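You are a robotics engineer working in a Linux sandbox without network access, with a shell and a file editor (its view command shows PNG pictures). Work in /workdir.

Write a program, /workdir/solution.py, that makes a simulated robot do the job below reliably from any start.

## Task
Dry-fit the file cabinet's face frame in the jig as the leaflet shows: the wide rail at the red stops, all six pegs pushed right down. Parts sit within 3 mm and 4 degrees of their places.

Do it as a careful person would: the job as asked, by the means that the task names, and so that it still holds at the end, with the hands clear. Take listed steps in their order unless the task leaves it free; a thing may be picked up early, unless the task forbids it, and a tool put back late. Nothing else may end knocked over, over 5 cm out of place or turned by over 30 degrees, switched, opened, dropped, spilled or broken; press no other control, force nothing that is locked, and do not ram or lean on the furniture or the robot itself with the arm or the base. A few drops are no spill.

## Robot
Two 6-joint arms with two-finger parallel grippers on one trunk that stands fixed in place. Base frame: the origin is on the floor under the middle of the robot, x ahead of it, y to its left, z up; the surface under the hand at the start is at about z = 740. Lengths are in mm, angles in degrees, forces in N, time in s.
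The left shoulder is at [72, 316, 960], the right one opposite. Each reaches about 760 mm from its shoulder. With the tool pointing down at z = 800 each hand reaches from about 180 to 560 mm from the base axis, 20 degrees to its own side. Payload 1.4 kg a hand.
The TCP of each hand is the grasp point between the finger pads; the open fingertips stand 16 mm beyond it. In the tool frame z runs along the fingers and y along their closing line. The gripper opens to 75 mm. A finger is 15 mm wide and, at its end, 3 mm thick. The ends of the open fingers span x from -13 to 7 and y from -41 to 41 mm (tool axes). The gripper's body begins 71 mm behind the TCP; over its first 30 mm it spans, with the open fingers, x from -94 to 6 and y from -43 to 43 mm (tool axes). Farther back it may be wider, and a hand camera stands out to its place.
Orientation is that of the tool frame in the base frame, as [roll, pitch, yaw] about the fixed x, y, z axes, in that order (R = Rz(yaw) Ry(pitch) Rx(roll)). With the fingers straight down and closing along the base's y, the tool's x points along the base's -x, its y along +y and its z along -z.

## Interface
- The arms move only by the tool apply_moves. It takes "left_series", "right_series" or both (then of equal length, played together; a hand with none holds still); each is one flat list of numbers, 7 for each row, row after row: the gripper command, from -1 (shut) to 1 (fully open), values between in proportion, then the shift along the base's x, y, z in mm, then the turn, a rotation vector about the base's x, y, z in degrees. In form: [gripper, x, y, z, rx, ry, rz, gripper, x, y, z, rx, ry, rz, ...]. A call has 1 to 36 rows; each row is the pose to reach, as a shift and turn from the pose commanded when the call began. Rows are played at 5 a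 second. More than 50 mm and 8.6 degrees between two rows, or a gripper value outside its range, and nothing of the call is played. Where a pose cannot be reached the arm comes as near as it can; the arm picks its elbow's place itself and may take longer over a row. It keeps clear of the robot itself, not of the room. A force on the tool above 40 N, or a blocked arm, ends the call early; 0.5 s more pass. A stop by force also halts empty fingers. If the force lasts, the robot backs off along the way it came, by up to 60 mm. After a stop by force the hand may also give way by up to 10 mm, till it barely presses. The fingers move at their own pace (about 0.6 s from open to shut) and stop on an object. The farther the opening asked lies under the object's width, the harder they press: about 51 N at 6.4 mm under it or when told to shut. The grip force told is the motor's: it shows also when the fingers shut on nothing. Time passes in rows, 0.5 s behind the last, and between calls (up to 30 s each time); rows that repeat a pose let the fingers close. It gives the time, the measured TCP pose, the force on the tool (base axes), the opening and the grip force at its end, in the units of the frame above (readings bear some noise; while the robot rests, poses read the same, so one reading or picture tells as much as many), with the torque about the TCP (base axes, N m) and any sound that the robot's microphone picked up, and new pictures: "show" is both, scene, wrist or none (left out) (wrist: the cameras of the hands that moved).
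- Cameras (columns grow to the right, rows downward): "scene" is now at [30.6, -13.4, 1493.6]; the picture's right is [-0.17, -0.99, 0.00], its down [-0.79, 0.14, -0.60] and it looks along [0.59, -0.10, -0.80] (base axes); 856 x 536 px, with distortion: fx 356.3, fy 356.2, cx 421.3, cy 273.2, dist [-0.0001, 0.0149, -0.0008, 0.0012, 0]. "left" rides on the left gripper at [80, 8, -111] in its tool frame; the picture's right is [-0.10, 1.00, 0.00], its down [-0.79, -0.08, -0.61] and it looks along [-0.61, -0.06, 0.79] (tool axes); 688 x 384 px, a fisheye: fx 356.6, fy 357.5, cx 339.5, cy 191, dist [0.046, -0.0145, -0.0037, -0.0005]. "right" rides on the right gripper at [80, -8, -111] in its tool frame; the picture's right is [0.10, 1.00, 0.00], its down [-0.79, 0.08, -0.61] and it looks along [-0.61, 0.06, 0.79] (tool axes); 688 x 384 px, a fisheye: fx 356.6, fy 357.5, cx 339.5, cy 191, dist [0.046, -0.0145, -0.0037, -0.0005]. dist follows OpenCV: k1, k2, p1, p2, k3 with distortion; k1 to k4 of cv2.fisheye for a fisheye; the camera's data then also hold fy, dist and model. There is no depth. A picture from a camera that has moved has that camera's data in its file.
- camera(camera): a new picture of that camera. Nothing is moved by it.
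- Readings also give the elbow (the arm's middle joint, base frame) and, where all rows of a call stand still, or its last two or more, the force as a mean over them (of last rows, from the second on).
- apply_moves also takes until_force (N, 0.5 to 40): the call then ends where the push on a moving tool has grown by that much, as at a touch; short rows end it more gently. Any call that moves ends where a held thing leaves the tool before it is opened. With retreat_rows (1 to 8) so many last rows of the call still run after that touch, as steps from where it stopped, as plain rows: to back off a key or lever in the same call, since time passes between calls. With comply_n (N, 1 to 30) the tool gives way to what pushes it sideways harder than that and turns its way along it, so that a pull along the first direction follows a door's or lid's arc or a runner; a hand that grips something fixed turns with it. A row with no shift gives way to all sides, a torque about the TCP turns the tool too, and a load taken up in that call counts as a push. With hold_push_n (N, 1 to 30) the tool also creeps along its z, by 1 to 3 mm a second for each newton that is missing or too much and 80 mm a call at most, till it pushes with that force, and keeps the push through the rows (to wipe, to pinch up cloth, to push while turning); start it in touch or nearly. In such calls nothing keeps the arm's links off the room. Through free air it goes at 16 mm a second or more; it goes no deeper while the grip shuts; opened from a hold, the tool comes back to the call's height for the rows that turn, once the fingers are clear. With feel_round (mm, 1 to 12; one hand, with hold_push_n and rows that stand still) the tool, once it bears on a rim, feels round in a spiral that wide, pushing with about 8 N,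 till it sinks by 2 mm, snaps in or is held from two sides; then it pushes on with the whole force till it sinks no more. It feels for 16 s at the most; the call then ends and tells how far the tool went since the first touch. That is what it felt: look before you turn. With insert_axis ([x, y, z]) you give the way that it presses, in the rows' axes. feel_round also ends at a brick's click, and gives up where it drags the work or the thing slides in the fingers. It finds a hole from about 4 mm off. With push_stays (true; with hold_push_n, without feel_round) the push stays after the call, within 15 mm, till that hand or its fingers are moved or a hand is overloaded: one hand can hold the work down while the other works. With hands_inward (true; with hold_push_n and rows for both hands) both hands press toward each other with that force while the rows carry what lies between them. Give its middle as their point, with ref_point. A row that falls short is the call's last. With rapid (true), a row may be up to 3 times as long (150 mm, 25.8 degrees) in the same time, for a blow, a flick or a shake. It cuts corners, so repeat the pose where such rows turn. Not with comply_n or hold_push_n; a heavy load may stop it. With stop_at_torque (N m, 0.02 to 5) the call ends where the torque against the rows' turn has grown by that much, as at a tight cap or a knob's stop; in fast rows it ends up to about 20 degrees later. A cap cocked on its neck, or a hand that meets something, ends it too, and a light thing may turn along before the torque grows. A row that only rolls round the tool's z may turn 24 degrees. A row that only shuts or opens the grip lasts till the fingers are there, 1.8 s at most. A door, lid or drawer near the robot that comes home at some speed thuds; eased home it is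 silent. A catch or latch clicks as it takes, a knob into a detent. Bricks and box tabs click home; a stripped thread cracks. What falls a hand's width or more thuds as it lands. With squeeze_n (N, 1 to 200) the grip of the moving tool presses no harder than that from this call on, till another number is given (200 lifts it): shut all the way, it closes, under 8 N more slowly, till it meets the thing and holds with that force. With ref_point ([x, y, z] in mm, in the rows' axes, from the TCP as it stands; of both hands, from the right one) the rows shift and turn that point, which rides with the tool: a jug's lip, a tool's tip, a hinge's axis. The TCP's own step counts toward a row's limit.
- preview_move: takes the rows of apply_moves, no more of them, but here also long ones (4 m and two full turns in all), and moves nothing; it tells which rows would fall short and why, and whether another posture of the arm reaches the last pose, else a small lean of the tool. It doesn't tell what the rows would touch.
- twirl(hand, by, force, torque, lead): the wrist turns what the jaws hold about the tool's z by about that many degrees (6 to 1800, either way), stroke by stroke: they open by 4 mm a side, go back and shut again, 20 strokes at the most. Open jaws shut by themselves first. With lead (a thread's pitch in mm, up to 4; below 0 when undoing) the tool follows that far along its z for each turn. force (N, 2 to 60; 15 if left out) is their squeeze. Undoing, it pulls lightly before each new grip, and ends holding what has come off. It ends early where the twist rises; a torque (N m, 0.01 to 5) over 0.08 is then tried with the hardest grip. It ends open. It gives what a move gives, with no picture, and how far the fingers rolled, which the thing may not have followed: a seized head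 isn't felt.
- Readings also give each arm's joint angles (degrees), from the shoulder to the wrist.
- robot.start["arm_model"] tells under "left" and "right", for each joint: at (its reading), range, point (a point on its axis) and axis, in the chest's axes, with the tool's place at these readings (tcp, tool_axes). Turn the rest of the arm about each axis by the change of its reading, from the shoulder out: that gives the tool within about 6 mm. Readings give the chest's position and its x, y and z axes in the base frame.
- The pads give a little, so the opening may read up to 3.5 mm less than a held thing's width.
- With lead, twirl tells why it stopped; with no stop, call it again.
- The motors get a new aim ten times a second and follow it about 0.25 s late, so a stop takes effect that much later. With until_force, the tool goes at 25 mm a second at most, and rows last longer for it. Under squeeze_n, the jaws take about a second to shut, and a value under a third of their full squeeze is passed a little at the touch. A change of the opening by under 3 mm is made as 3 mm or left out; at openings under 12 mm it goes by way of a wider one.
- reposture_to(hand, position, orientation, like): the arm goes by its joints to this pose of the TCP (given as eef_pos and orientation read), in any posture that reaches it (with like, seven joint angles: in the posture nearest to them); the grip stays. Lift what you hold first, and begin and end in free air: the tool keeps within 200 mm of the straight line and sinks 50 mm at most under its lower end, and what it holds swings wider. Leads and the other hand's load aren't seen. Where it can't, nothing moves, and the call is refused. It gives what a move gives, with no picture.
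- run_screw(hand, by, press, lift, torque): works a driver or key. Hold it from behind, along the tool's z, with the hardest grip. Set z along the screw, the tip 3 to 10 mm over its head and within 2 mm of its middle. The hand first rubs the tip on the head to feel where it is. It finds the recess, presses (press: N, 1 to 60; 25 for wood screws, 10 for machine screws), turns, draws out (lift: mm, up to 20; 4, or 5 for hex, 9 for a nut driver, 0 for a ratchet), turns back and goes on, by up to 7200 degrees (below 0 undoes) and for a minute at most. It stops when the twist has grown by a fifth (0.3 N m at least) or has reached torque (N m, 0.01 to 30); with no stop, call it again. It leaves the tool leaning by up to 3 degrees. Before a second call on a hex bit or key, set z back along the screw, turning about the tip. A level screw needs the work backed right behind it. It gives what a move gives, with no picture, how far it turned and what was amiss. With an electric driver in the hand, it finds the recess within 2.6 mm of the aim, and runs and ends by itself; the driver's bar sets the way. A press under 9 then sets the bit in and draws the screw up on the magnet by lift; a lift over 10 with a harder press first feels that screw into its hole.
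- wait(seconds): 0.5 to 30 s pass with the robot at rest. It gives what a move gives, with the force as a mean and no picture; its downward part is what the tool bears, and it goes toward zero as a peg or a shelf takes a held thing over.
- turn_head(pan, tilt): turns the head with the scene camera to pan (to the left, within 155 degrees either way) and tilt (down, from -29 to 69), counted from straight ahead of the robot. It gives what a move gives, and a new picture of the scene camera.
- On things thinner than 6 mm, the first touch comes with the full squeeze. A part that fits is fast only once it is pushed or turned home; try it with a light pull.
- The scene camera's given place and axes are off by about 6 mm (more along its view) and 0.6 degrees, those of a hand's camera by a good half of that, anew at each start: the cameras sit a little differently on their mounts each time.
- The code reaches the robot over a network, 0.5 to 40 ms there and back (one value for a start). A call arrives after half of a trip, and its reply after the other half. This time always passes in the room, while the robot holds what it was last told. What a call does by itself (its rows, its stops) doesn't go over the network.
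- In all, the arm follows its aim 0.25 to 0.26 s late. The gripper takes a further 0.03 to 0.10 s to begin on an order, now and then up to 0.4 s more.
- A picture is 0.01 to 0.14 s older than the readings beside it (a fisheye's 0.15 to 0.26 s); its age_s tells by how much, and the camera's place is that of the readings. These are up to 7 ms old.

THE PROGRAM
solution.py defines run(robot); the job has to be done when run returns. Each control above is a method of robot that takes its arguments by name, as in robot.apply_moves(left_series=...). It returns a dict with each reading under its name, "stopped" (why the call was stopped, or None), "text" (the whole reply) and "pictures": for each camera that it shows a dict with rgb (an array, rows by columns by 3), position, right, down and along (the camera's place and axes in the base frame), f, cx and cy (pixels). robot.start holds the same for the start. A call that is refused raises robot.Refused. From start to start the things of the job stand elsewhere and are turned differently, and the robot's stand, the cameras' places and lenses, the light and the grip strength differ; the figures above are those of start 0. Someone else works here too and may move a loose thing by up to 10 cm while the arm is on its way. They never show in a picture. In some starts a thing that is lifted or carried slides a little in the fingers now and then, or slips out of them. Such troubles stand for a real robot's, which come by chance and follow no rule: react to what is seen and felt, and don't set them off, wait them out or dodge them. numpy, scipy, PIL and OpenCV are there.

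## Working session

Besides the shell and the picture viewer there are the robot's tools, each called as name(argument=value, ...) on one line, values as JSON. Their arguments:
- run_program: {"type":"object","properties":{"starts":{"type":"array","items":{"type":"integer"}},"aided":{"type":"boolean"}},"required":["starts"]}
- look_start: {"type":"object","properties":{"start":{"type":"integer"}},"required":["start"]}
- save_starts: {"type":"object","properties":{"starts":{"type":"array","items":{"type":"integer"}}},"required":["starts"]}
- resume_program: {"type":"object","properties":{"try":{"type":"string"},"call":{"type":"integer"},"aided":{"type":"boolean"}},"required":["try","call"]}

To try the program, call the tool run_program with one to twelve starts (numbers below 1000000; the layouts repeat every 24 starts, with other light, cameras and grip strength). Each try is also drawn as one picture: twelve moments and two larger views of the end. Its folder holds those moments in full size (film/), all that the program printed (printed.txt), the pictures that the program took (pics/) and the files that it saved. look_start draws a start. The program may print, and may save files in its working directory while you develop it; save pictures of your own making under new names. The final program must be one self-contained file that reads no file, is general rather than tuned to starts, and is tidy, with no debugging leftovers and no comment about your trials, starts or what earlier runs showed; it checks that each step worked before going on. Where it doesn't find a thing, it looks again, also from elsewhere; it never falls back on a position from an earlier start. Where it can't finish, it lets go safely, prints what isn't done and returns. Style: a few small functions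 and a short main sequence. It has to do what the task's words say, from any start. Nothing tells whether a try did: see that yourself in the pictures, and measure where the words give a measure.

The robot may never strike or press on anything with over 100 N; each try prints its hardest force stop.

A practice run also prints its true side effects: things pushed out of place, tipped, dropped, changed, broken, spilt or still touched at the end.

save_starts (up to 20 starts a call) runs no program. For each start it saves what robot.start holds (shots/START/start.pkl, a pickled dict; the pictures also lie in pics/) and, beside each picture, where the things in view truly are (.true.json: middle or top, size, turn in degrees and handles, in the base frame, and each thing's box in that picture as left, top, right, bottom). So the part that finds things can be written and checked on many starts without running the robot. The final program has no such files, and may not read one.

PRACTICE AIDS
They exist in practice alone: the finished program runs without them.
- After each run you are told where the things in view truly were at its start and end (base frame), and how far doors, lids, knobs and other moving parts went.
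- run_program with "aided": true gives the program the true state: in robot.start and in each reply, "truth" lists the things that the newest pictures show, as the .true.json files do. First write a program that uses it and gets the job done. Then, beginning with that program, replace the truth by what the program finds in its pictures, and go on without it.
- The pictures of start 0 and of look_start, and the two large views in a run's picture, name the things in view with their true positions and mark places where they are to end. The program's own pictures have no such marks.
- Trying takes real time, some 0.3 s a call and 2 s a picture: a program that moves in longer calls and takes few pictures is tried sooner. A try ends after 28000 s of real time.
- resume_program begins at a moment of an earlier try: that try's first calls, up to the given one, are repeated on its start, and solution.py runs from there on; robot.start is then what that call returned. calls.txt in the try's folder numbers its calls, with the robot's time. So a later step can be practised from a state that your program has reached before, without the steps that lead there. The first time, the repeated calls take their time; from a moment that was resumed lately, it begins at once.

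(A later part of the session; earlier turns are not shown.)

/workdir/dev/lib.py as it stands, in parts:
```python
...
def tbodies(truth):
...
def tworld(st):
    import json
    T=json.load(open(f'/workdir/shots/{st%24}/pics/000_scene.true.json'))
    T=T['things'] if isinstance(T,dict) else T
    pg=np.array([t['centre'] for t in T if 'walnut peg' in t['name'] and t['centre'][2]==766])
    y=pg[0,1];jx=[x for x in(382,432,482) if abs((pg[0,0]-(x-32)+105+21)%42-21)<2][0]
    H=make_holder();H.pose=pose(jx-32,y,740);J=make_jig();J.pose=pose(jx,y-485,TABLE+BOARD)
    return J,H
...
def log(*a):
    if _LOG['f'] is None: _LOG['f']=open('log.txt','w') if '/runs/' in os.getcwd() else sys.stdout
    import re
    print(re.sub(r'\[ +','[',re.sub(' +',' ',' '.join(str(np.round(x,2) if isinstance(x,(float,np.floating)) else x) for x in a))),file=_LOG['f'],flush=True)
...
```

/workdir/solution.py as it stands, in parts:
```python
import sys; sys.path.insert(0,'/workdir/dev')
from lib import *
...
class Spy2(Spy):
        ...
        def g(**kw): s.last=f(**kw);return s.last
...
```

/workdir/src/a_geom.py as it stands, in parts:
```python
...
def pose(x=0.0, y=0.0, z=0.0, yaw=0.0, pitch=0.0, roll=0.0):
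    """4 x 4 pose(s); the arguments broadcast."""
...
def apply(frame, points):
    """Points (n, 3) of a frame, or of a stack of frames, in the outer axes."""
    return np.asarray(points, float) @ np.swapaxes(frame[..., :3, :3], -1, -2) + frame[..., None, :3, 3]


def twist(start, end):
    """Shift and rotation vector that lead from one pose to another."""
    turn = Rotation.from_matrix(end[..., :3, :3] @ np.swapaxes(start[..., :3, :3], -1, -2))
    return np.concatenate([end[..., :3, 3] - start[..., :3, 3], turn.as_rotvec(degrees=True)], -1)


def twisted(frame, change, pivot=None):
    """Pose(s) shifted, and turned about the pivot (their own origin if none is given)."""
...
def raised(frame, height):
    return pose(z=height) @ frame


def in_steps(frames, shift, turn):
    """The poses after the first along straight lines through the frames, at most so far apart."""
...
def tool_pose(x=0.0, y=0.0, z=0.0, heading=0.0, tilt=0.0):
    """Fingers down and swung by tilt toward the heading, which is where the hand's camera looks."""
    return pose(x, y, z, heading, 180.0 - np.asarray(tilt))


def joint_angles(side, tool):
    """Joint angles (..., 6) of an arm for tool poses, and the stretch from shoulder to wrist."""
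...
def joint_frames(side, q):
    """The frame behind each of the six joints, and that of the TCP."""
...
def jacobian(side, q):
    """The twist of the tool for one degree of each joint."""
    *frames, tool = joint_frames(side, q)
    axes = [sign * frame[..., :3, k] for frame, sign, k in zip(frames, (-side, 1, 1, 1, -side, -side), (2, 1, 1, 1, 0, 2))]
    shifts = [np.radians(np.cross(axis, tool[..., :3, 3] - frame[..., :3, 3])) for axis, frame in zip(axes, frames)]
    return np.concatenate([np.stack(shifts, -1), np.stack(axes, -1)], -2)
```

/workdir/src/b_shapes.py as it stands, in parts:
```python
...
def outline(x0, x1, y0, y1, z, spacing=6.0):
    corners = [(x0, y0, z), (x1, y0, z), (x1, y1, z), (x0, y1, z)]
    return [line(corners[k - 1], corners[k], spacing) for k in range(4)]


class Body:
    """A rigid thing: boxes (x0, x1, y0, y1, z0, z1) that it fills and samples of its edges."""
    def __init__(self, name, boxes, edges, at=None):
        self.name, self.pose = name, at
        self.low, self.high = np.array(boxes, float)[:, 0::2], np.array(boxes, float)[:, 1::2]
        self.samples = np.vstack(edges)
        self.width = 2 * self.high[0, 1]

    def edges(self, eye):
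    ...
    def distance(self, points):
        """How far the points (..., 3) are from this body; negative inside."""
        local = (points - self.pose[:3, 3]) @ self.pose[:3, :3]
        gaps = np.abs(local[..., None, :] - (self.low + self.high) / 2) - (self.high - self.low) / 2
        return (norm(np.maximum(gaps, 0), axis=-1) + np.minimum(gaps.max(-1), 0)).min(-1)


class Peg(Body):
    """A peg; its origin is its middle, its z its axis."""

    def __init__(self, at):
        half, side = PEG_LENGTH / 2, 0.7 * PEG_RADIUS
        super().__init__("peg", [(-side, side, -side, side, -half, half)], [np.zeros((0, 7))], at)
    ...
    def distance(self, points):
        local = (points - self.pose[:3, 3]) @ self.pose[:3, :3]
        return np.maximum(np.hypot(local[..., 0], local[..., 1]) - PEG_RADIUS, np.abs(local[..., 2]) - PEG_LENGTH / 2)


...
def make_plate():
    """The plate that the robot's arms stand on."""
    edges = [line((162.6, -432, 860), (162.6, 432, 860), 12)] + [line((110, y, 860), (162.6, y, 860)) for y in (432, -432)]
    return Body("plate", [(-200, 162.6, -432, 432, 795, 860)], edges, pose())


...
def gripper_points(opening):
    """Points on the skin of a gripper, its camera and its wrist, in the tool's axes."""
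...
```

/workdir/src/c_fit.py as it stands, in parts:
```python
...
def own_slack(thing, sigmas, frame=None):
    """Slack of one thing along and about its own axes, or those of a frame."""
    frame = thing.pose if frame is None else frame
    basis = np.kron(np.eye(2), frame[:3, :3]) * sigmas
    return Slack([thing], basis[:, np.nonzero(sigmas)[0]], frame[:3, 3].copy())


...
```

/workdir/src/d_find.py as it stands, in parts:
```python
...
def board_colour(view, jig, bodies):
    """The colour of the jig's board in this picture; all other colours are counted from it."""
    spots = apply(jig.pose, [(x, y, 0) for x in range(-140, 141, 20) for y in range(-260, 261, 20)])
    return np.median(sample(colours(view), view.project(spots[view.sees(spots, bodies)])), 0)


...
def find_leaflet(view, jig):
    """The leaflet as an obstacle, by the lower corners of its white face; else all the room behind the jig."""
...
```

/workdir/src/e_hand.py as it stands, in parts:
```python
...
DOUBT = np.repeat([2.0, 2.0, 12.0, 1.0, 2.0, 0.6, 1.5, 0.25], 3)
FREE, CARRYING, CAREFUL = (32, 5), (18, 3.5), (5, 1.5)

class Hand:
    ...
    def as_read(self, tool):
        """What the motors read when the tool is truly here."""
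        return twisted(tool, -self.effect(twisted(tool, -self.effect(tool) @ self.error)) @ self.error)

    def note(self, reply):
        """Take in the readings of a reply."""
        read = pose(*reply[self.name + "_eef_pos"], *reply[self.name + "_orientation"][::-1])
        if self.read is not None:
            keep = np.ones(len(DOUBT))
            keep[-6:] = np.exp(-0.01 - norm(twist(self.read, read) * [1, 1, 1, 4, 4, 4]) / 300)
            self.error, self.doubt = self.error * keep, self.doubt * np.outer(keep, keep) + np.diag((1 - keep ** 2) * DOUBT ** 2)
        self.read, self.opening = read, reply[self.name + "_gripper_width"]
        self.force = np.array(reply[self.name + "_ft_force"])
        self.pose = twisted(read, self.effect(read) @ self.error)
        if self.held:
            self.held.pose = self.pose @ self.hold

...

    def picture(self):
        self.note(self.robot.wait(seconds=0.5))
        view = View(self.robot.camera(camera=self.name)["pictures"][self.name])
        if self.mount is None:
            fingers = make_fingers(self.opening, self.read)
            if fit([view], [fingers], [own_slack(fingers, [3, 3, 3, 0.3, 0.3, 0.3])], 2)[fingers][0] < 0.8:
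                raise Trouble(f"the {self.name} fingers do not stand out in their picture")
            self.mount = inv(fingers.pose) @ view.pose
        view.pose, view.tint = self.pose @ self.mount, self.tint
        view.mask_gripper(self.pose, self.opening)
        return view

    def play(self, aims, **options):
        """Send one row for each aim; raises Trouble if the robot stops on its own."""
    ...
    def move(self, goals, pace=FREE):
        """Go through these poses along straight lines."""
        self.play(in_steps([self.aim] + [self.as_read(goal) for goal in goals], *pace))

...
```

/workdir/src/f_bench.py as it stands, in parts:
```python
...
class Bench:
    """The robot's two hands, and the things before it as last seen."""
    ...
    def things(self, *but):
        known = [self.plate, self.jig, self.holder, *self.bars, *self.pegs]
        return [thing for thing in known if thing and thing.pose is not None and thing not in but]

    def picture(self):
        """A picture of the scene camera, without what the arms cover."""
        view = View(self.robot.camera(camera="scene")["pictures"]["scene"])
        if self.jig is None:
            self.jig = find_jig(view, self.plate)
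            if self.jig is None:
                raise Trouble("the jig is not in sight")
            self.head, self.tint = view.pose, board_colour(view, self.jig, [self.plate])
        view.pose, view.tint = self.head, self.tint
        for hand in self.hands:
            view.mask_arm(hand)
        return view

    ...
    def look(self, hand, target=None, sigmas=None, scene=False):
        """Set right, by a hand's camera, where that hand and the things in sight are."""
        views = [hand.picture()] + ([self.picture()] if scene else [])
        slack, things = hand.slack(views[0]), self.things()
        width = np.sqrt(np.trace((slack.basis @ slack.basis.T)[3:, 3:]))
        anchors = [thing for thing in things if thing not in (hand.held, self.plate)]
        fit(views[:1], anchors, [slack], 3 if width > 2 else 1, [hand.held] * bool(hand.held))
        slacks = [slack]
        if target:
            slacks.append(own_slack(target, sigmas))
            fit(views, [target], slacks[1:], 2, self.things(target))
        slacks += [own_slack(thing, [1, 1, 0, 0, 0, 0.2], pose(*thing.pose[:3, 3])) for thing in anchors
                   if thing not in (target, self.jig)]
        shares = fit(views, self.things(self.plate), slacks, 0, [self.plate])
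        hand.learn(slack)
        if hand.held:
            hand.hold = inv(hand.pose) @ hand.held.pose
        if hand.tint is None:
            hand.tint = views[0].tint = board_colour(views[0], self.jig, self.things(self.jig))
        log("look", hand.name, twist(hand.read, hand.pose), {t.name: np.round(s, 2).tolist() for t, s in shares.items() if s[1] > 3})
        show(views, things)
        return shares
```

```bash
cd /workdir; cat > src/g_plan.py <<'E'


# ---------------------------------------------------------------- planning

LIMITS = np.array([(-148, -88, 2, -88, 2, -118), (173, 118, 175, 88, 178, 118)])
MARGINS = {"jig": 1.0, "plate": 5.0, "leaflet": 10.0, "peg": 6.0, "holder": 3.0}
TRUNK = Body("plate", [(-200, 120, -360, 360, 860, 1500)], [np.zeros((0, 7))], pose())
HOVER = 40.0


def ramp(room, least, ample):
    """A cost: 0 where there is ample room, 1 at the least that will do, steeply more below."""
    return np.maximum((ample - room) / (ample - least), 0) ** 3


def strain(hand, reads):
    """What it costs to be near a joint's limit or at full stretch."""
    q, stretch = joint_angles(hand.side, reads)
    return ramp(np.minimum(q - LIMITS[0], LIMITS[1] - q), 4, 22).sum(-1) + ramp(-stretch, -504, -440)


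def crowding(points, bodies, span=5.0):
    """What it costs for clouds of points (..., n, 3) to be near the table and these bodies."""
    cost = ramp(points[..., 2].min(-1) - TABLE, 1, 1 + span)
    for body in bodies:
        least = MARGINS.get(body.name, 3.0)
        near = body.distance(points, whole=True) < least + span
        room = np.full(near.shape, np.inf)
        room[near] = body.distance(points[near])
        cost = cost + ramp(room.min(-1), least, least + span)
    return cost


def hindrance(bench, hand, tools, gap, but=None, push=0.0):
    """The cost of coming down to tool poses (n, 4, 4), and of pushing down there."""
    skin, cost = gripper_points(gap), crowding(apply(tools, gripper_points(gap)), bench.obstacles(but))
    reads = hand.as_read(np.stack([raised(tools, HOVER), tools]))
    reads = np.stack([*reads, hand.bent(reads[1], -push * UP)])
    return cost + (strain(hand, reads) + ramp(bench.plate.distance(apply(reads, skin)).min(-1), 7, 17)).max(0)


def cheapest(guesses, exact):
    """The index of the entry that truly costs least, and that cost; the guesses are lower bounds."""
    order, best = np.argsort(guesses, None), (None, 2.5)
    for batch in np.array_split(order, len(order) // 60 + 1):
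        if guesses.flat[batch[0]] >= best[1]:
            break
        costs = exact(*np.unravel_index(batch, guesses.shape))
        if costs.min() < best[1]:
            best = np.unravel_index(batch[costs.argmin()], guesses.shape), costs.min()
    return best
E
cat > /tmp/p1.py <<'E'
import sys; sys.path.insert(0,'/workdir/dev')
from lib import *
class H: 
    def __init__(s,side): s.side=side
# reach for stile / pegs without errors
for xj,yj in ((482,20),(482,-30),(482,70),(482,120),(432,20),(382,20)):
  for sgn in (1,-1):
    out=[]
    for roll in (0,10,20,30,40):
        best=(9,)
        for side in (1,-1):
            s,d,t=np.meshgrid([-60,-30,0,30,60],[0,180],[-30,-15,0,15,30,45]);s,d,t=s.ravel(),d.ravel(),t.ravel()
            G=tool_pose(s,0,4.5+16*np.cos(np.radians(t))+6*np.abs(np.sin(np.radians(t))),d,t)
            P=pose(xj+sgn*(181-(9 if roll else 0)),yj,752.5+(7+19*np.sin(np.radians(roll)) if roll else 0),-90,0,sgn*roll)
            T=P@G;c=strain(H(side),T)+strain(H(side),raised(T,30))*0
            c=c+ramp(make_plate().distance(apply(T,gripper_points(52))).min(-1),7,17)
            k=c.argmin();best=min(best,(round(c[k],2),side,s[k],d[k],t[k],round(joint_angles(side,T[k])[1])))
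        out.append([float(x) for x in best])
    print(xj,yj,sgn,out)
for p in ((663,19),(663,-31),(663,-81),(613,0),(201,0),(201,-130),(201,180),(201,300),(251,0)):
    out=[]
    for t in (-20,0,20,30,40,45,50,55,60):
        best=(9,)
        for side in (1,-1):
            T=tool_pose(*p,771.5+32+3,np.arange(-180,180,10.),t);c=strain(H(side),T)+ramp(make_plate().distance(apply(T,gripper_points(28))).min(-1),7,17);k=c.argmin()
            best=min(best,(round(c[k],2),side,k*10-180,round(joint_angles(side,T[k])[1])))
        out.append([t]+[float(x) for x in best])
    print(p,str(out).replace('.0,',',').replace('.0]',']'))
E
python3 /tmp/p1.py
```

```text
482 20 1 [[9.0], [3.33, 1.0, -60.0, 0.0, 45.0, 534.0], [0.63, 1.0, -60.0, 0.0, 45.0, 495.0], [0.03, 1.0, -60.0, 0.0, 45.0, 459.0], [0.0, -1.0, 60.0, 180.0, 45.0, 438.0]]
482 20 -1 [[0.0, -1.0, -60.0, 180.0, 15.0, 417.0], [0.0, -1.0, -60.0, 180.0, 30.0, 399.0], [0.0, -1.0, -60.0, 180.0, 30.0, 428.0], [0.0, -1.0, -60.0, 180.0, 45.0, 403.0], [0.0, -1.0, -60.0, 180.0, 45.0, 431.0]]
482 -30 1 [[9.0], [3.21, -1.0, 60.0, 180.0, 45.0, 533.0], [0.58, -1.0, 60.0, 180.0, 45.0, 493.0], [0.02, -1.0, 60.0, 180.0, 45.0, 457.0], [0.0, -1.0, 30.0, 180.0, 30.0, 438.0]]
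482 -30 -1 [[0.0, -1.0, -60.0, 180.0, 0.0, 428.0], [0.0, -1.0, -60.0, 180.0, 15.0, 413.0], [0.0, -1.0, -60.0, 180.0, 30.0, 397.0], [0.0, -1.0, -60.0, 180.0, 30.0, 430.0], [0.0, -1.0, -60.0, 180.0, 45.0, 411.0]]
482 70 1 [[9.0], [2.92, 1.0, -60.0, 0.0, 45.0, 530.0], [0.46, 1.0, -60.0, 0.0, 45.0, 489.0], [0.01, 1.0, -60.0, 0.0, 45.0, 452.0], [0.0, 1.0, -60.0, 0.0, 15.0, 430.0]]
482 70 -1 [[0.0, -1.0, -60.0, 180.0, 30.0, 404.0], [0.0, -1.0, -60.0, 180.0, 30.0, 436.0], [0.0, -1.0, -60.0, 180.0, 45.0, 407.0], [0.0, -1.0, -60.0, 180.0, 45.0, 431.0], [0.0, -1.0, -30.0, 180.0, 45.0, 440.0]]
482 120 1 [[9.0], [2.9, 1.0, -30.0, 0.0, 45.0, 529.0], [0.41, 1.0, -60.0, 0.0, 30.0, 488.0], [0.0, 1.0, -60.0, 0.0, 30.0, 446.0], [0.0, 1.0, -60.0, 0.0, 0.0, 436.0]]
482 120 -1 [[0.0, -1.0, -60.0, 180.0, 45.0, 394.0], [0.0, -1.0, -60.0, 180.0, 45.0, 420.0], [0.0, -1.0, -30.0, 180.0, 45.0, 420.0], [0.0, -1.0, 0.0, 180.0, 45.0, 425.0], [0.0, -1.0, 30.0, 180.0, 45.0, 435.0]]
432 20 1 [[3.25, 1.0, -60.0, 0.0, 45.0, 533.0], [0.33, 1.0, -60.0, 0.0, 45.0, 484.0], [0.0, 1.0, -60.0, 0.0, 45.0, 446.0], [0.0, -1.0, 30.0, 180.0, 45.0, 430.0], [0.0, -1.0, -30.0, 180.0, 45.0, 429.0]]
432 20 -1 [[0.0, -1.0, -60.0, 180.0, 15.0, 392.0], [0.0, -1.0, -60.0, 180.0, 15.0, 421.0], [0.0, -1.0, -60.0, 180.0, 30.0, 392.0], [0.0, -1.0, -60.0, 180.0, 30.0, 419.0], [0.0, -1.0, -60.0, 180.0, 45.0, 385.0]]
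382 20 1 [[0.31, 1.0, -60.0, 0.0, 45.0, 483.0], [0.0, -1.0, 60.0, 180.0, 45.0, 443.0], [0.0, -1.0, 0.0, 180.0, 45.0, 428.0], [0.0, -1.0, -60.0, 180.0, 45.0, 428.0], [0.0, -1.0, -60.0, 180.0, 30.0, 426.0]]
382 20 -1 [[9.0], [1.13, -1.0, -30.0, 180.0, 0.0, 424.0], [0.0, -1.0, -60.0, 180.0, 15.0, 416.0], [0.0, -1.0, -60.0, 180.0, 15.0, 440.0], [0.0, -1.0, -60.0, 180.0, 30.0, 407.0]]
(663, 19) [[-20, 9], [0, 9], [20, 9], [30, 8.31, 1, -20, 569], [40, 2.8, 1, -20, 528], [45, 1.26, 1, -20, 509], [50, 0.51, 1, -20, 491], [55, 0.16, 1, -20, 475], [60, 0.03, 1, -20, 460]]
(663, -31) [[-20, 9], [0, 9], [20, 9], [30, 7.4, -1, 20, 564], [40, 2.37, -1, 20, 523], [45, 1, -1, 20, 504], [50, 0.37, -1, 20, 486], [55, 0.1, -1, 20, 469], [60, 0.01, -1, 20, 455]]
(663, -81) [[-20, 9], [0, 9], [20, 9], [30, 4.59, -1, 20, 545], [40, 1.01, -1, 20, 504], [45, 0.35, -1, 20, 485], [50, 0.08, -1, 20, 467], [55, 0, -1, 20, 450], [60, 0, -1, 10, 438]]
(613, 0) [[-20, 7.44, -1, 150, 557], [0, 9], [20, 9], [30, 3.22, -1, 30, 533], [40, 0.53, -1, 30, 492], [45, 0.13, -1, 30, 473], [50, 0.01, -1, 30, 455], [55, 0, -1, 20, 440], [60, 0, -1, 10, 432]]
(201, 0) [[-20, 0, -1, -40, 308], [0, 0, -1, -20, 330], [20, 0.19, -1, 0, 309], [30, 2.22, -1, 170, 352], [40, 0.56, -1, 150, 331], [45, 0.15, -1, 150, 335], [50, 0.04, -1, 140, 311], [55, 0.01, -1, 140, 314], [60, 0.01, -1, 130, 277]]
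(201, -130) [[-20, 0, -1, -40, 240], [0, 0, -1, -20, 236], [20, 0.19, -1, 0, 197], [30, 1.15, 1, -170, 459], [40, 0.1, 1, -160, 450], [45, 0.06, 1, -150, 428], [50, 0, 1, -150, 429], [55, 0, 1, -150, 431], [60, 0.01, 1, -150, 434]]
(201, 180) [[-20, 0, 1, -40, 294], [0, 0, 1, -20, 224], [20, 0.21, 1, 0, 162], [30, 2.39, -1, 170, 503], [40, 0.63, -1, 150, 469], [45, 0.14, -1, 150, 468], [50, 0.04, -1, 140, 435], [55, 0.01, -1, 140, 430], [60, 0.01, -1, 140, 426]]
(201, 300) [[-20, 0, 1, -40, 236], [0, 0, 1, -20, 185], [20, 0.7, 1, 0, 119], [30, 6.21, 1, -100, 175], [40, 3.12, -1, 110, 500], [45, 1.72, -1, 110, 483], [50, 0.94, -1, 110, 468], [55, 0.35, -1, 120, 473], [60, 0.08, -1, 120, 460]]
(251, 0) [[-20, 0, -1, -50, 324], [0, 0, -1, -40, 344], [20, 0, -1, 70, 308], [30, 0, -1, 70, 267], [40, 0, -1, 80, 234], [45, 0, -1, 80, 215], [50, 0, -1, 80, 198], [55, 0, -1, 80, 181], [60, 0, -1, 90, 185]]
```

```bash
cd /workdir; cat runs/009_start0/solution.py; cat runs/011_start0/calls.txt | head -20
```

```text
import sys; sys.path.insert(0,'/workdir/dev')
from exp import *
def run(robot):
    D=Dev(robot)
    def jgo(h,p,R,g=None):
        q0=ik(h,*D.cmd[h])[0];q1=ik(h,np.array(p,float),R)[0];p0,R0=D.cmd[h]
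        if g is not None: D.grip[h]=g
        n=int(max(3,np.abs(q1-q0).max()/3.6+1));rows=[]
        for k in range(1,n+1):
            a,B=fk(h,q0+(q1-q0)*k/n);rows+=[D.grip[h],*(a-p0),*Rot.from_matrix(B@R0.T).as_rotvec(degrees=True)]
        rows+=rows[-7:]
        D.rec(robot.apply_moves(**{h+'_series':[float(x) for x in rows]},show='none'));D.cmd[h]=(np.array(p,float),R)
    jgo('left',[130,540,1000],tool(70));jgo('right',[130,-540,1000],tool(-70))
    D.rec(robot.turn_head(pan=0,tilt=60));D.shot('scene')
    for p,a in (([230,500,900],(40,-10)),([380,500,900],(20,0)),([340,250,930],(-10,0)),([380,100,880],(-30,0))):
        jgo('left',p,tool(*a));D.shot('left')
    jgo('left',[380,100,880],tool(-30),g=-.5);D.shot('left')
    jgo('left',[200,500,1000],tool(50))
    for p,a in (([340,-250,930],(10,0)),([380,-100,880],(30,0))):
        jgo('right',p,tool(*a));D.shot('right')
    D.dump()
1 3.6 s apply_moves
2 7.5 s apply_moves
3 8.7 s turn_head
4 8.7 s camera
5 19.6 s apply_moves
6 20.6 s wait
7 20.6 s camera
8 23.1 s apply_moves
9 26.3 s apply_moves
10 27.3 s wait
11 27.4 s camera
12 30.4 s apply_moves
13 31.1 s apply_moves
14 32.1 s wait
15 32.2 s camera
16 33.7 s apply_moves
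17 35.2 s wait
18 36.6 s apply_moves
19 38.1 s wait
20 39.6 s apply_moves
```

```bash
cd /workdir; python3 - <<'E'
import re
p='src/b_shapes.py';s=open(p).read()
s=s.replace('''        local = (points - self.pose[:3, 3]) @ self.pose[:3, :3]
        gaps = np.abs(local[..., None, :] - (self.low + self.high) / 2) - (self.high - self.low) / 2
        return (norm(np.maximum(gaps, 0), axis=-1) + np.minimum(gaps.max(-1), 0)).min(-1)
''','''        local = (points - self.pose[:3, 3]) @ self.pose[:3, :3]
        gaps = np.abs(local[..., None, :] - (self.low + self.high) / 2) - (self.high - self.low) / 2
        return (norm(np.maximum(gaps, 0), axis=-1) + np.minimum(gaps.max(-1), 0)).min(-1)

    def skin(self):
        """Points along the edges of the box round this body."""
        (x0, y0, z0), (x1, y1, z1) = self.low.min(0), self.high.max(0)
        corners = list(itertools.product((x0, x1), (y0, y1), (z0, z1)))
        return np.vstack([corners, np.vstack(outline(x0, x1, y0, y1, z0, 16) + outline(x0, x1, y0, y1, z1, 40))[:, :3]])
''')
s=s.replace('''        self.width = 2 * self.high[0, 1]
''','''        self.width, self.weight = 2 * self.high[0, 1], 6e-6 * np.prod(self.high.max(0) - self.low.min(0))
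''')
open(p,'w').write(s)
p='src/e_hand.py';s=open(p).read()
s=s.replace('''FREE, CARRYING''','''STIFFNESS = np.repeat([80.0, 10.0], 3) / 3.283  # N m per radian, as N mm per square degree
FREE, CARRYING''')
s=s.replace('''    def note(self, reply):''','''    def bent(self, read, force):
        """The aim that makes the tool, standing at this reading, exert a force."""
        q = joint_angles(self.side, read)[0]
        return joint_frames(self.side, q + force @ jacobian(self.side, q)[..., :3, :] / STIFFNESS)[-1]

    def note(self, reply):''')
s=s.replace('''        self.play(in_steps([self.aim] + [self.as_read(goal) for goal in goals], *pace))''','''        aims = self.bent(self.as_read(np.array(goals)), UP * (self.held.weight if self.held else 0))
        self.play(in_steps([self.aim, *aims], *pace))''')
open(p,'w').write(s)
p='src/f_bench.py';s=open(p).read()
s=s.replace('''    def picture(self):''','''    def obstacles(self, *but):
        return self.things(*but) + [TRUNK] + [self.leaflet] * bool(self.leaflet)

    def picture(self):''')
s=s.replace('''            self.head, self.tint = view.pose, board_colour(view, self.jig, [self.plate])
''','''            view.tint = board_colour(view, self.jig, [self.plate])
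            self.head, self.tint, self.leaflet = view.pose, view.tint, find_leaflet(view, self.jig)
''')
s=s.replace('''own_slack(target, sigmas))''','''own_slack(target, sigmas, hand.pose if target is hand.held else None))''')
open(p,'w').write(s)
E
cat > src/g_plan.py <<'E'


# ---------------------------------------------------------------- planning

LIMITS = np.array([(-148, -88, 2, -88, 2, -118), (173, 118, 175, 88, 178, 118)])
MARGINS = {"jig": 1.0, "plate": 5.0, "leaflet": 10.0, "peg": 6.0}
TRUNK = Body("plate", [(-200, 120, -360, 360, 860, 1500)], [np.zeros((0, 7))], pose())
HOVER, BEARABLE = 40.0, 2.0


def ramp(room, least, ample):
    """A cost: 0 where there is ample room, 1 at the least that will do, steeply more below."""
    return np.maximum((ample - room) / (ample - least), 0) ** 3


def strain(hand, reads):
    """What it costs to be near a joint's limit or at full stretch."""
    q, stretch = joint_angles(hand.side, reads)
    return ramp(np.minimum(q - LIMITS[0], LIMITS[1] - q), 4, 22).sum(-1) + ramp(-stretch, -504, -440)


def crowding(points, bodies, span=5.0):
    """What it costs for clouds of points (..., n, 3) to be near the table and these bodies."""
    x, y, z = np.moveaxis(points, -1, 0).copy()
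    cost = ramp(z.min(-1) - TABLE, 1, 1 + span)
    for body in bodies:
        least, skin = MARGINS.get(body.name, 3.0), apply(body.pose, body.skin())
        low, high = skin.min(0) - least - span, skin.max(0) + least + span
        near = (z < high[2]) & (x > low[0]) & (x < high[0]) & (y > low[1]) & (y < high[1])
        room = np.full(near.shape, np.inf)
        room[near] = body.distance(points[near])
        cost = cost + ramp(room.min(-1), least, least + span)
    return cost


def hindrance(bench, hand, tools, gap, but=None, push=0.0):
    """What it costs to come down to each of these tool poses, and to push down there."""
    cost = np.full(tools.shape[:-2], np.inf)
    fair = (tools[..., 2, 2] < -0.4) & (strain(hand, tools) < 12)
    if fair.any():
        skin, reads = gripper_points(gap), hand.as_read(tools[fair])
        reads = np.stack([raised(reads, HOVER), reads, hand.bent(reads, -push * UP)])
        cost[fair] = (strain(hand, reads).max(0) + crowding(apply(reads, skin), [bench.plate], 8, 7).max(0)
                      + crowding(apply(tools[fair], skin), bench.obstacles(but)))
    return cost
E
echo
```

```text
(no output)
```

```bash
cd /workdir; python3 - <<'E'
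p='src/g_plan.py';s=open(p).read()
s=s.replace('[bench.plate], 8, 7)','[bench.plate])').replace('"plate": 5.0','"plate": 7.0')
s+='''

def grasps(thing):
    """Tool poses in a thing's axes, as [turn that leaves it alike, grasp], and what each grasp costs."""
    if thing.name == "peg":
        tilts = np.array([-45, -40, -30, -20, -10, 0, 10, 20, 30, 40, 45, 50, 55])
        shallow = tilts < -35
        tools = tool_pose(0, 0, 12 - 2 * shallow, 0, tilts) @ pose(1 - 4 * shallow, 0, -8 - 6 * shallow)
        turns = pose(yaw=np.arange(0, 360, 10), pitch=[[0], [180]]).reshape(-1, 1, 4, 4)
        return turns @ tools, 0.2 * (tilts / 45) ** 2 + 0.3 * shallow
    offset, heading, tilt = (a.ravel() for a in np.meshgrid(np.arange(-60, 61, 20), (0, 180), np.arange(-30, 46, 15)))
    height = 4.5 + 16 * np.cos(np.radians(tilt)) + 6 * np.abs(np.sin(np.radians(tilt)))
    turns = pose(yaw=[[0]] if thing.name == "stile" else [[0], [180]])
    return turns @ tool_pose(offset, 0, height, heading, tilt), 0.4 * (offset / 60) ** 2 + 0.15 * ((tilt - 10) / 35) ** 2


def options(bench, thing, places):
    """For [hand, place, grasp]: the least cost of holding a thing there, and the tool's pose for it."""
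    tools, costs = grasps(thing)
    tools = places[:, None, None] @ tools
    costs = np.array([hindrance(bench, hand, tools, thing.width + 16, thing, 6) for hand in bench.hands]) + costs / 2
    return costs.min(2), np.take_along_axis(tools[None], costs.argmin(2)[:, :, None, :, None, None], 2)[:, :, 0]


def resting_places(bench, thing):
    """Free places on the jig's board, where a thing can be put down to be taken anew."""
    x, y, yaw = np.random.default_rng(0).uniform([-130, -150, -180], [130, 150, 180], (3000, 3)).T
    places = bench.jig.pose @ pose(x, y, -thing.low[0, 2], yaw * (thing.name != "peg"))
    free = crowding(apply(raised(places, 5.5), thing.skin()), bench.obstacles(thing), 0.1) == 0
    free &= crowding(apply(places, thing.skin()), bench.obstacles(thing, bench.jig), 10) == 0
    return places[free][:25 if thing.name == "peg" else 120]


def plan(bench, thing, goals, dislike):
    """The best way to bring a thing to one of the goals, or to a resting place on the way there.

    Gives its cost, the hand, the tool's pose for taking the thing, and the thing's pose at the end."""
    costs, tools = options(bench, thing, np.concatenate([thing.pose[None], goals]))
    there = costs[:, 1:] + dislike[:, None]
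    if (costs[:, :1] + there).min() > 0.6:
        midway, more = options(bench, thing, resting_places(bench, thing))
        onward = (midway + there.min(1, keepdims=True)).min((0, 2))
        there = np.concatenate([there, midway + onward[:, None] + 0.6], 1)
        tools = np.concatenate([tools, more], 1)
    total = costs[:, :1] + there
    side, place, grasp = np.unravel_index(total.argmin(), total.shape)
    take, put = tools[side, 0, grasp], tools[side, 1 + place, grasp]
    log("plan", thing.name, thing.pose[:3, 3], total.min(), side, "place", place, len(goals), costs[side, 0, grasp], there[side, place, grasp])
    return total.min(), bench.hands[side], take, put @ inv(take) @ thing.pose


def route(bench, hand, goal):
    """Poses that lead the hand and its load to the goal, low and clear of everything."""
    start, rng, bodies = hand.pose, np.random.default_rng(0), bench.obstacles(hand.held)
    skin = gripper_points(max(hand.gap, hand.opening))[::2]
    load = apply(hand.hold, hand.held.skin()) if hand.held else skin[:1]
    swing = np.degrees(np.arctan2(goal[1, 1], goal[0, 1]) - np.arctan2(start[1, 1], start[0, 1]))
    rest, along = twist(start, pose(yaw=-swing) @ goal) * [0, 0, 0, 1, 1, 1], np.linspace(0, 1, 33)
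    blend = np.maximum(1 - np.abs(4 * along[:, None] - np.arange(5)), 0)

    def paths(knots):
        return twisted(twisted(start, np.outer(along, rest)), blend @ knots)

    def costs(knots):
        tools = paths(knots)
        reads = twisted(tools, twist(start, hand.read))
        cost = crowding(apply(tools, np.vstack([skin, load])), bodies, 25) + strain(hand, reads)
        return cost[:, 1:-1].mean(1) + norm(np.diff(knots, axis=1) * [1, 1, 3, 0, 0, 2], axis=2).sum(1) / 10000

    ends = [[*twist(start, goal)[:3], 0, 0, (swing + 180) % 360 - 180 + extra] for extra in (0, -360, 360)]
    tries = np.linspace(0, ends, 5).swapaxes(0, 1)
    for spread in (80, 80, 60, 60, 40, 40, 30, 20, 20, 10, 10):
        rated = costs(tries)
        best = tries[rated.argmin()]
        if rated.min() < 0.15:
            break
        change = rng.normal(size=(40, 5, 6)) * spread * [1, 1, 0.6, 0, 0, 0.25] * (rng.random((40, 5, 1)) < 0.6)
        change[:20, 2:] = change[:20, 1:2]
        change[0] = change[:, 0] = change[:, -1] = 0
        tries = best + change
    log("route", rated.min(), best[1:4].round().tolist())
    return paths(best)[2::2]
'''
open(p,'w').write(s)
E
cat > src/h_frame.py <<'E'


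# ---------------------------------------------------------------- where the parts belong

def stile_goals(jig, sign):
    """A stile's place, then poses that lean on the inner stops for where the arm cannot hold it level."""
    roll = np.array([0, 10, 15, 20, 25, 30])
    leaning = jig.pose @ pose(sign * 153, 0, STOP, -90, 0, sign * roll) @ pose(y=sign * 19)
    return np.concatenate([[jig.pose @ pose(sign * STILE_X, 0, 0, -90)], leaning]), np.r_[0, 0.4 + roll / 60]
E
cat > /tmp/p2.py <<'E'
import sys; sys.path.insert(0,'/workdir/dev')
from lib import *
import json,lib
class R:
    def __init__(s,st): s.start=pickle.load(open(f'/workdir/shots/{st}/start.pkl','rb'))
def mk(st):
    B=Bench(R(st));B.jig,B.holder=tworld(st);T=tbodies(json.load(open(f'/workdir/shots/{st}/pics/000_scene.true.json'))['things'])
    B.bars=[b for b in T if b.name!='peg'];B.pegs=[b for b in T if b.name=='peg']
    B.leaflet=Body("leaflet", [(0, 200, -213, 213, 0, 300)], [np.zeros((0, 7))], B.jig.pose@pose(255,0,-BOARD,0,27))
    return B
def desc(T): return f"({T[0,3]:.0f},{T[1,3]:.0f},{T[2,3]:.0f} h{(np.degrees(np.arctan2(T[1,1],T[0,1]))+90)%360-180:.0f} t{np.degrees(np.arctan2(T[2,0],-T[2,2]))*-1:.0f} r{np.degrees(np.arcsin(T[2,1])):.0f})"
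lib.log=lambda *a:None
def do(B,th,goals,dis,rt):
    for k in range(3):
        t=time.time();c,h,take,end=plan(B,th,goals,dis);t=time.time()-t
        hold=inv(take)@th.pose;put=end@inv(hold);w=''
        if rt:
            h.gap=h.opening=th.width;h.held=th;h.hold=hold
            up=min((HOVER,15),key=lambda z:crowding(apply(raised(th.pose,z+15),th.skin()),[B.plate]))
            h.pose=h.read=raised(take,up);t1=time.time();P=route(B,h,raised(put,HOVER));t1=time.time()-t1;P=in_steps([h.pose,*P],10,3)
            pts=apply(P,np.vstack([gripper_points(th.width),apply(hold,th.skin())]));o=B.obstacles(th);d=[b.distance(pts).min() for b in o]
            w=f" route {up} {t1:.1f}s clear {min(d):.0f} {o[np.argmin(d)].name} strain {strain(h,P).max():.1f} zmax {P[:,2,3].max():.0f}";h.held=None
        print(f"  {th.name} {c:.2f} {h.name} {desc(take)} -> {desc(put)} {t:.1f}s"+w);th.pose=end
        e=norm(goals[:,:3,3]-end[:3,3],axis=1)
        if e.min()<.1: return e.argmin()
    print('FAILED')
if __name__=='__main__':
  for st in map(int,sys.argv[2:]):
    B=mk(st);J=B.jig;print(st,J.pose[:2,3]);free=[1,-1];rt=int(sys.argv[1])
    for th in B.bars[:2]:
        G=[stile_goals(J,s) for s in free];k=do(B,th,np.concatenate([g[0] for g in G]),np.concatenate([g[1] for g in G]),rt)
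        th.pose=G[k//7][0][0];free.pop(k//7)
    for th,y in zip(B.bars[2:],RAIL_Y): do(B,th,J.pose@pose(0,[y]),np.zeros(1),rt)
    holes=[J.pose@pose(x,y,THICK+20) for x in (181,-181) for y in RAIL_Y];left=list(B.pegs)
    while holes:
        th=min(left,key=lambda p:p.pose[1,3]);left.remove(th);k=do(B,th,np.array(holes),np.zeros(len(holes)),rt);th.pose=raised(holes.pop(k),-19)
E
python3 /tmp/p2.py 1 0 2 5
```

```text
0 [482. -80.]
  stile 44.39 left (477,230,762 h3 t15 r0) -> (314,-2,774 h24 t15 r-0) 1.4s route 40.0 0.1s clear -17 plate strain 0.0 zmax 840
  stile 0.73 right (314,-2,774 h24 t15 r-0) -> (301,-140,774 h90 t15 r-0) 1.3s route 15 0.1s clear 5 plate strain 0.0 zmax 825
  stile 84.78 right (473,-413,762 h-2 t15 r0) -> (426,-253,774 h101 t15 r-0) 1.1s route 40.0 0.1s clear 26 jig strain 0.0 zmax 814
  stile 38.51 right (402,-135,774 h-79 t15 r0) -> (650,-140,784 h90 t15 r-10) 1.2s route 40.0 0.2s clear 25 plate strain 6.0 zmax 928
  wide rail 17.92 left (418,314,762 h-1 t15 r0) -> (422,128,774 h0 t15 r-0) 0.2s route 40.0 0.0s clear 17 stile strain 0.0 zmax 814
  narrow rail 34.19 right (405,-501,762 h0 t15 r0) -> (422,-181,774 h0 t15 r0) 0.3s route 40.0 0.0s clear 15 stile strain 0.0 zmax 814
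  narrow rail 96.06 right (423,-616,762 h12 t15 r0) -> (422,-294,774 h0 t15 r-0) 0.3s route 40.0 0.0s clear 19 stile strain 0.0 zmax 814
  peg 0.01 left (500,371,780 h-76 t0 r0) -> (300,128,812 h0 t0 r-0) 0.1s route 40.0 0.0s clear 28 holder strain 0.0 zmax 852
  peg 0.09 left (385,409,784 h-60 t30 r0) -> (299,-177,810 h-60 t30 r0) 0.1s route 40.0 0.0s clear 25 wide rail strain 0.0 zmax 850
  peg 0.32 left (426,411,783 h-60 t45 r0) -> (657,130,808 h-20 t45 r-0) 0.1s route 40.0 0.0s clear 27 holder strain 0.1 zmax 848
  peg 0.60 left (513,406,786 h-90 t0 r0) -> (355,14,792 h0 t0 r-0) 0.8s route 40.0 0.0s clear 19 wide rail strain 0.0 zmax 832
  peg 0.00 right (357,13,792 h130 t0 r0) -> (300,-294,812 h0 t0 r0) 0.1s route 40.0 0.0s clear 12 peg strain 0.0 zmax 852
  peg 0.86 left (551,404,785 h10 t20 r0) -> (353,14,792 h0 t20 r-0) 0.6s route 40.0 0.0s clear 19 wide rail strain 0.0 zmax 832
  peg 0.20 right (351,17,789 h-30 t45 r0) -> (657,-294,808 h0 t45 r0) 0.0s route 40.0 0.0s clear 32 narrow rail strain 0.0 zmax 848
  peg 0.87 left (365,431,780 h92 t-20 r0) -> (358,15,792 h40 t-20 r0) 0.7s route 40.0 0.0s clear 17 wide rail strain 0.0 zmax 832
  peg 0.22 right (351,17,789 h-30 t45 r0) -> (657,-182,808 h10 t45 r-0) 0.0s route 40.0 0.0s clear 37 narrow rail strain 0.0 zmax 848
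2 [432.  20.]
  stile 11.68 left (385,345,762 h0 t15 r0) -> (251,80,774 h-90 t15 r0) 1.3s route 40.0 0.1s clear 21 plate strain 0.0 zmax 815
  stile 33.27 right (372,-298,762 h-2 t15 r0) -> (319,-15,774 h85 t15 r-0) 1.2s route 40.0 0.1s clear 12 stile strain 0.0 zmax 909
  stile 20.57 left (322,25,773 h-95 t0 r0) -> (389,129,773 h81 t0 r-0) 1.3s route 40.0 0.1s clear 23 plate strain 0.0 zmax 840
  stile 19.34 left (395,168,774 h-99 t15 r0) -> (600,80,784 h-90 t15 r10) 1.1s route 40.0 0.1s clear 14 jig strain 2.7 zmax 824
  wide rail 11.95 left (359,418,762 h-2 t15 r0) -> (372,228,774 h0 t15 r-0) 0.3s route 40.0 0.0s clear 17 stile strain 0.0 zmax 814
  narrow rail 18.27 right (402,-398,762 h1 t15 r0) -> (372,-81,774 h0 t15 r0) 0.3s route 40.0 0.0s clear 15 stile strain 0.0 zmax 814
  narrow rail 44.53 right (443,-481,762 h-5 t15 r0) -> (372,-194,774 h0 t15 r-0) 0.3s route 40.0 0.0s clear 19 stile strain 0.0 zmax 814
  peg 157.27 left (401,465,758 h3 t45 r0) -> (257,238,809 h60 t-45 r-0) 0.8s route 40.0 0.0s clear 23 peg strain 0.0 zmax 849
  peg 0.00 left (378,506,786 h-60 t0 r0) -> (250,-81,812 h20 t0 r-0) 0.1s route 40.0 0.0s clear 25 wide rail strain 0.0 zmax 852
  peg 0.09 left (460,509,784 h-50 t30 r0) -> (250,-189,810 h-80 t30 r0) 0.1s route 40.0 0.0s clear 22 peg strain 0.0 zmax 850
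  peg 0.20 left (505,500,784 h90 t30 r0) -> (608,229,810 h-10 t30 r-0) 0.0s route 40.0 0.0s clear 27 holder strain 0.1 zmax 850
  peg 0.76 left (241,565,780 h17 t0 r0) -> (305,114,792 h0 t0 r0) 0.8s route 40.0 0.0s clear 17 wide rail strain 0.0 zmax 832
  peg 0.16 right (307,108,790 h100 t40 r-0) -> (607,-194,809 h0 t40 r0) 0.1s route 40.0 0.0s clear 32 narrow rail strain 0.0 zmax 849
  peg 0.79 left (324,582,780 h83 t0 r0) -> (305,114,792 h0 t0 r-0) 0.7s route 40.0 0.0s clear 17 wide rail strain 0.0 zmax 832
  peg 0.19 right (307,108,790 h100 t40 r0) -> (607,-83,809 h20 t40 r0) 0.0s route 40.0 0.0s clear 37 narrow rail strain 0.0 zmax 849
5 [382. -80.]
  stile 7.61 left (343,240,762 h3 t15 r0) -> (216,-20,785 h-90 t15 r-15) 1.5s route 15 0.3s clear 8 jig strain 0.0 zmax 866
  stile 10.11 right (324,-397,762 h-2 t15 r0) -> (353,-140,774 h-73 t15 r-0) 1.4s route 15 0.1s clear 15 narrow rail strain 0.0 zmax 822
  stile 3.14 right (387,-255,774 h107 t15 r0) -> (550,-140,784 h90 t15 r-10) 1.6s route 40.0 0.0s clear 38 narrow rail strain 0.0 zmax 824
  wide rail 12.80 left (393,329,762 h-2 t15 r0) -> (322,128,774 h0 t15 r-0) 0.3s route 40.0 0.0s clear 17 stile strain 0.0 zmax 814
  narrow rail 9.04 right (310,-466,762 h-2 t15 r0) -> (322,-181,774 h0 t15 r-0) 0.3s route 40.0 0.1s clear 13 plate strain 0.0 zmax 835
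  narrow rail 37.43 right (353,-579,762 h-5 t15 r0) -> (322,-294,774 h0 t15 r-0) 0.3s route 40.0 0.0s clear 19 stile strain 0.0 zmax 814
  peg 0.01 left (329,405,786 h-80 t-10 r0) -> (201,128,812 h-50 t-10 r0) 0.2s route 40.0 0.0s clear 12 plate strain 0.0 zmax 852
  peg 0.09 left (369,409,784 h-60 t30 r0) -> (558,130,810 h-20 t30 r0) 0.1s route 40.0 0.0s clear 23 peg strain 0.0 zmax 850
  peg 0.11 left (413,402,785 h-90 t-30 r0) -> (203,-179,811 h40 t-30 r0) 0.1s route 40.0 0.0s clear 8 peg strain 0.0 zmax 851
  peg 0.61 left (455,406,786 h-80 t0 r0) -> (255,14,792 h0 t0 r-0) 0.9s route 40.0 0.0s clear 19 wide rail strain 0.0 zmax 832
  peg 0.01 right (257,14,793 h-10 t-10 r-0) -> (201,-294,812 h-50 t-10 r0) 0.1s route 40.0 0.0s clear 12 plate strain 0.0 zmax 854
  peg 0.66 left (175,455,780 h21 t0 r0) -> (255,14,792 h0 t0 r0) 0.9s route 40.0 0.0s clear 13 peg strain 0.0 zmax 860
  peg 0.06 right (255,11,792 h70 t20 r0) -> (559,-294,811 h0 t20 r-0) 0.1s route 40.0 0.0s clear 31 narrow rail strain 0.0 zmax 851
  peg 0.69 left (239,473,780 h-59 t0 r0) -> (255,14,792 h0 t0 r-0) 0.8s route 40.0 0.0s clear 17 wide rail strain 0.0 zmax 832
  peg 0.09 right (255,9,791 h80 t30 r-0) -> (558,-181,810 h0 t30 r0) 0.0s route 40.0 0.0s clear 38 narrow rail strain 0.0 zmax 850
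```

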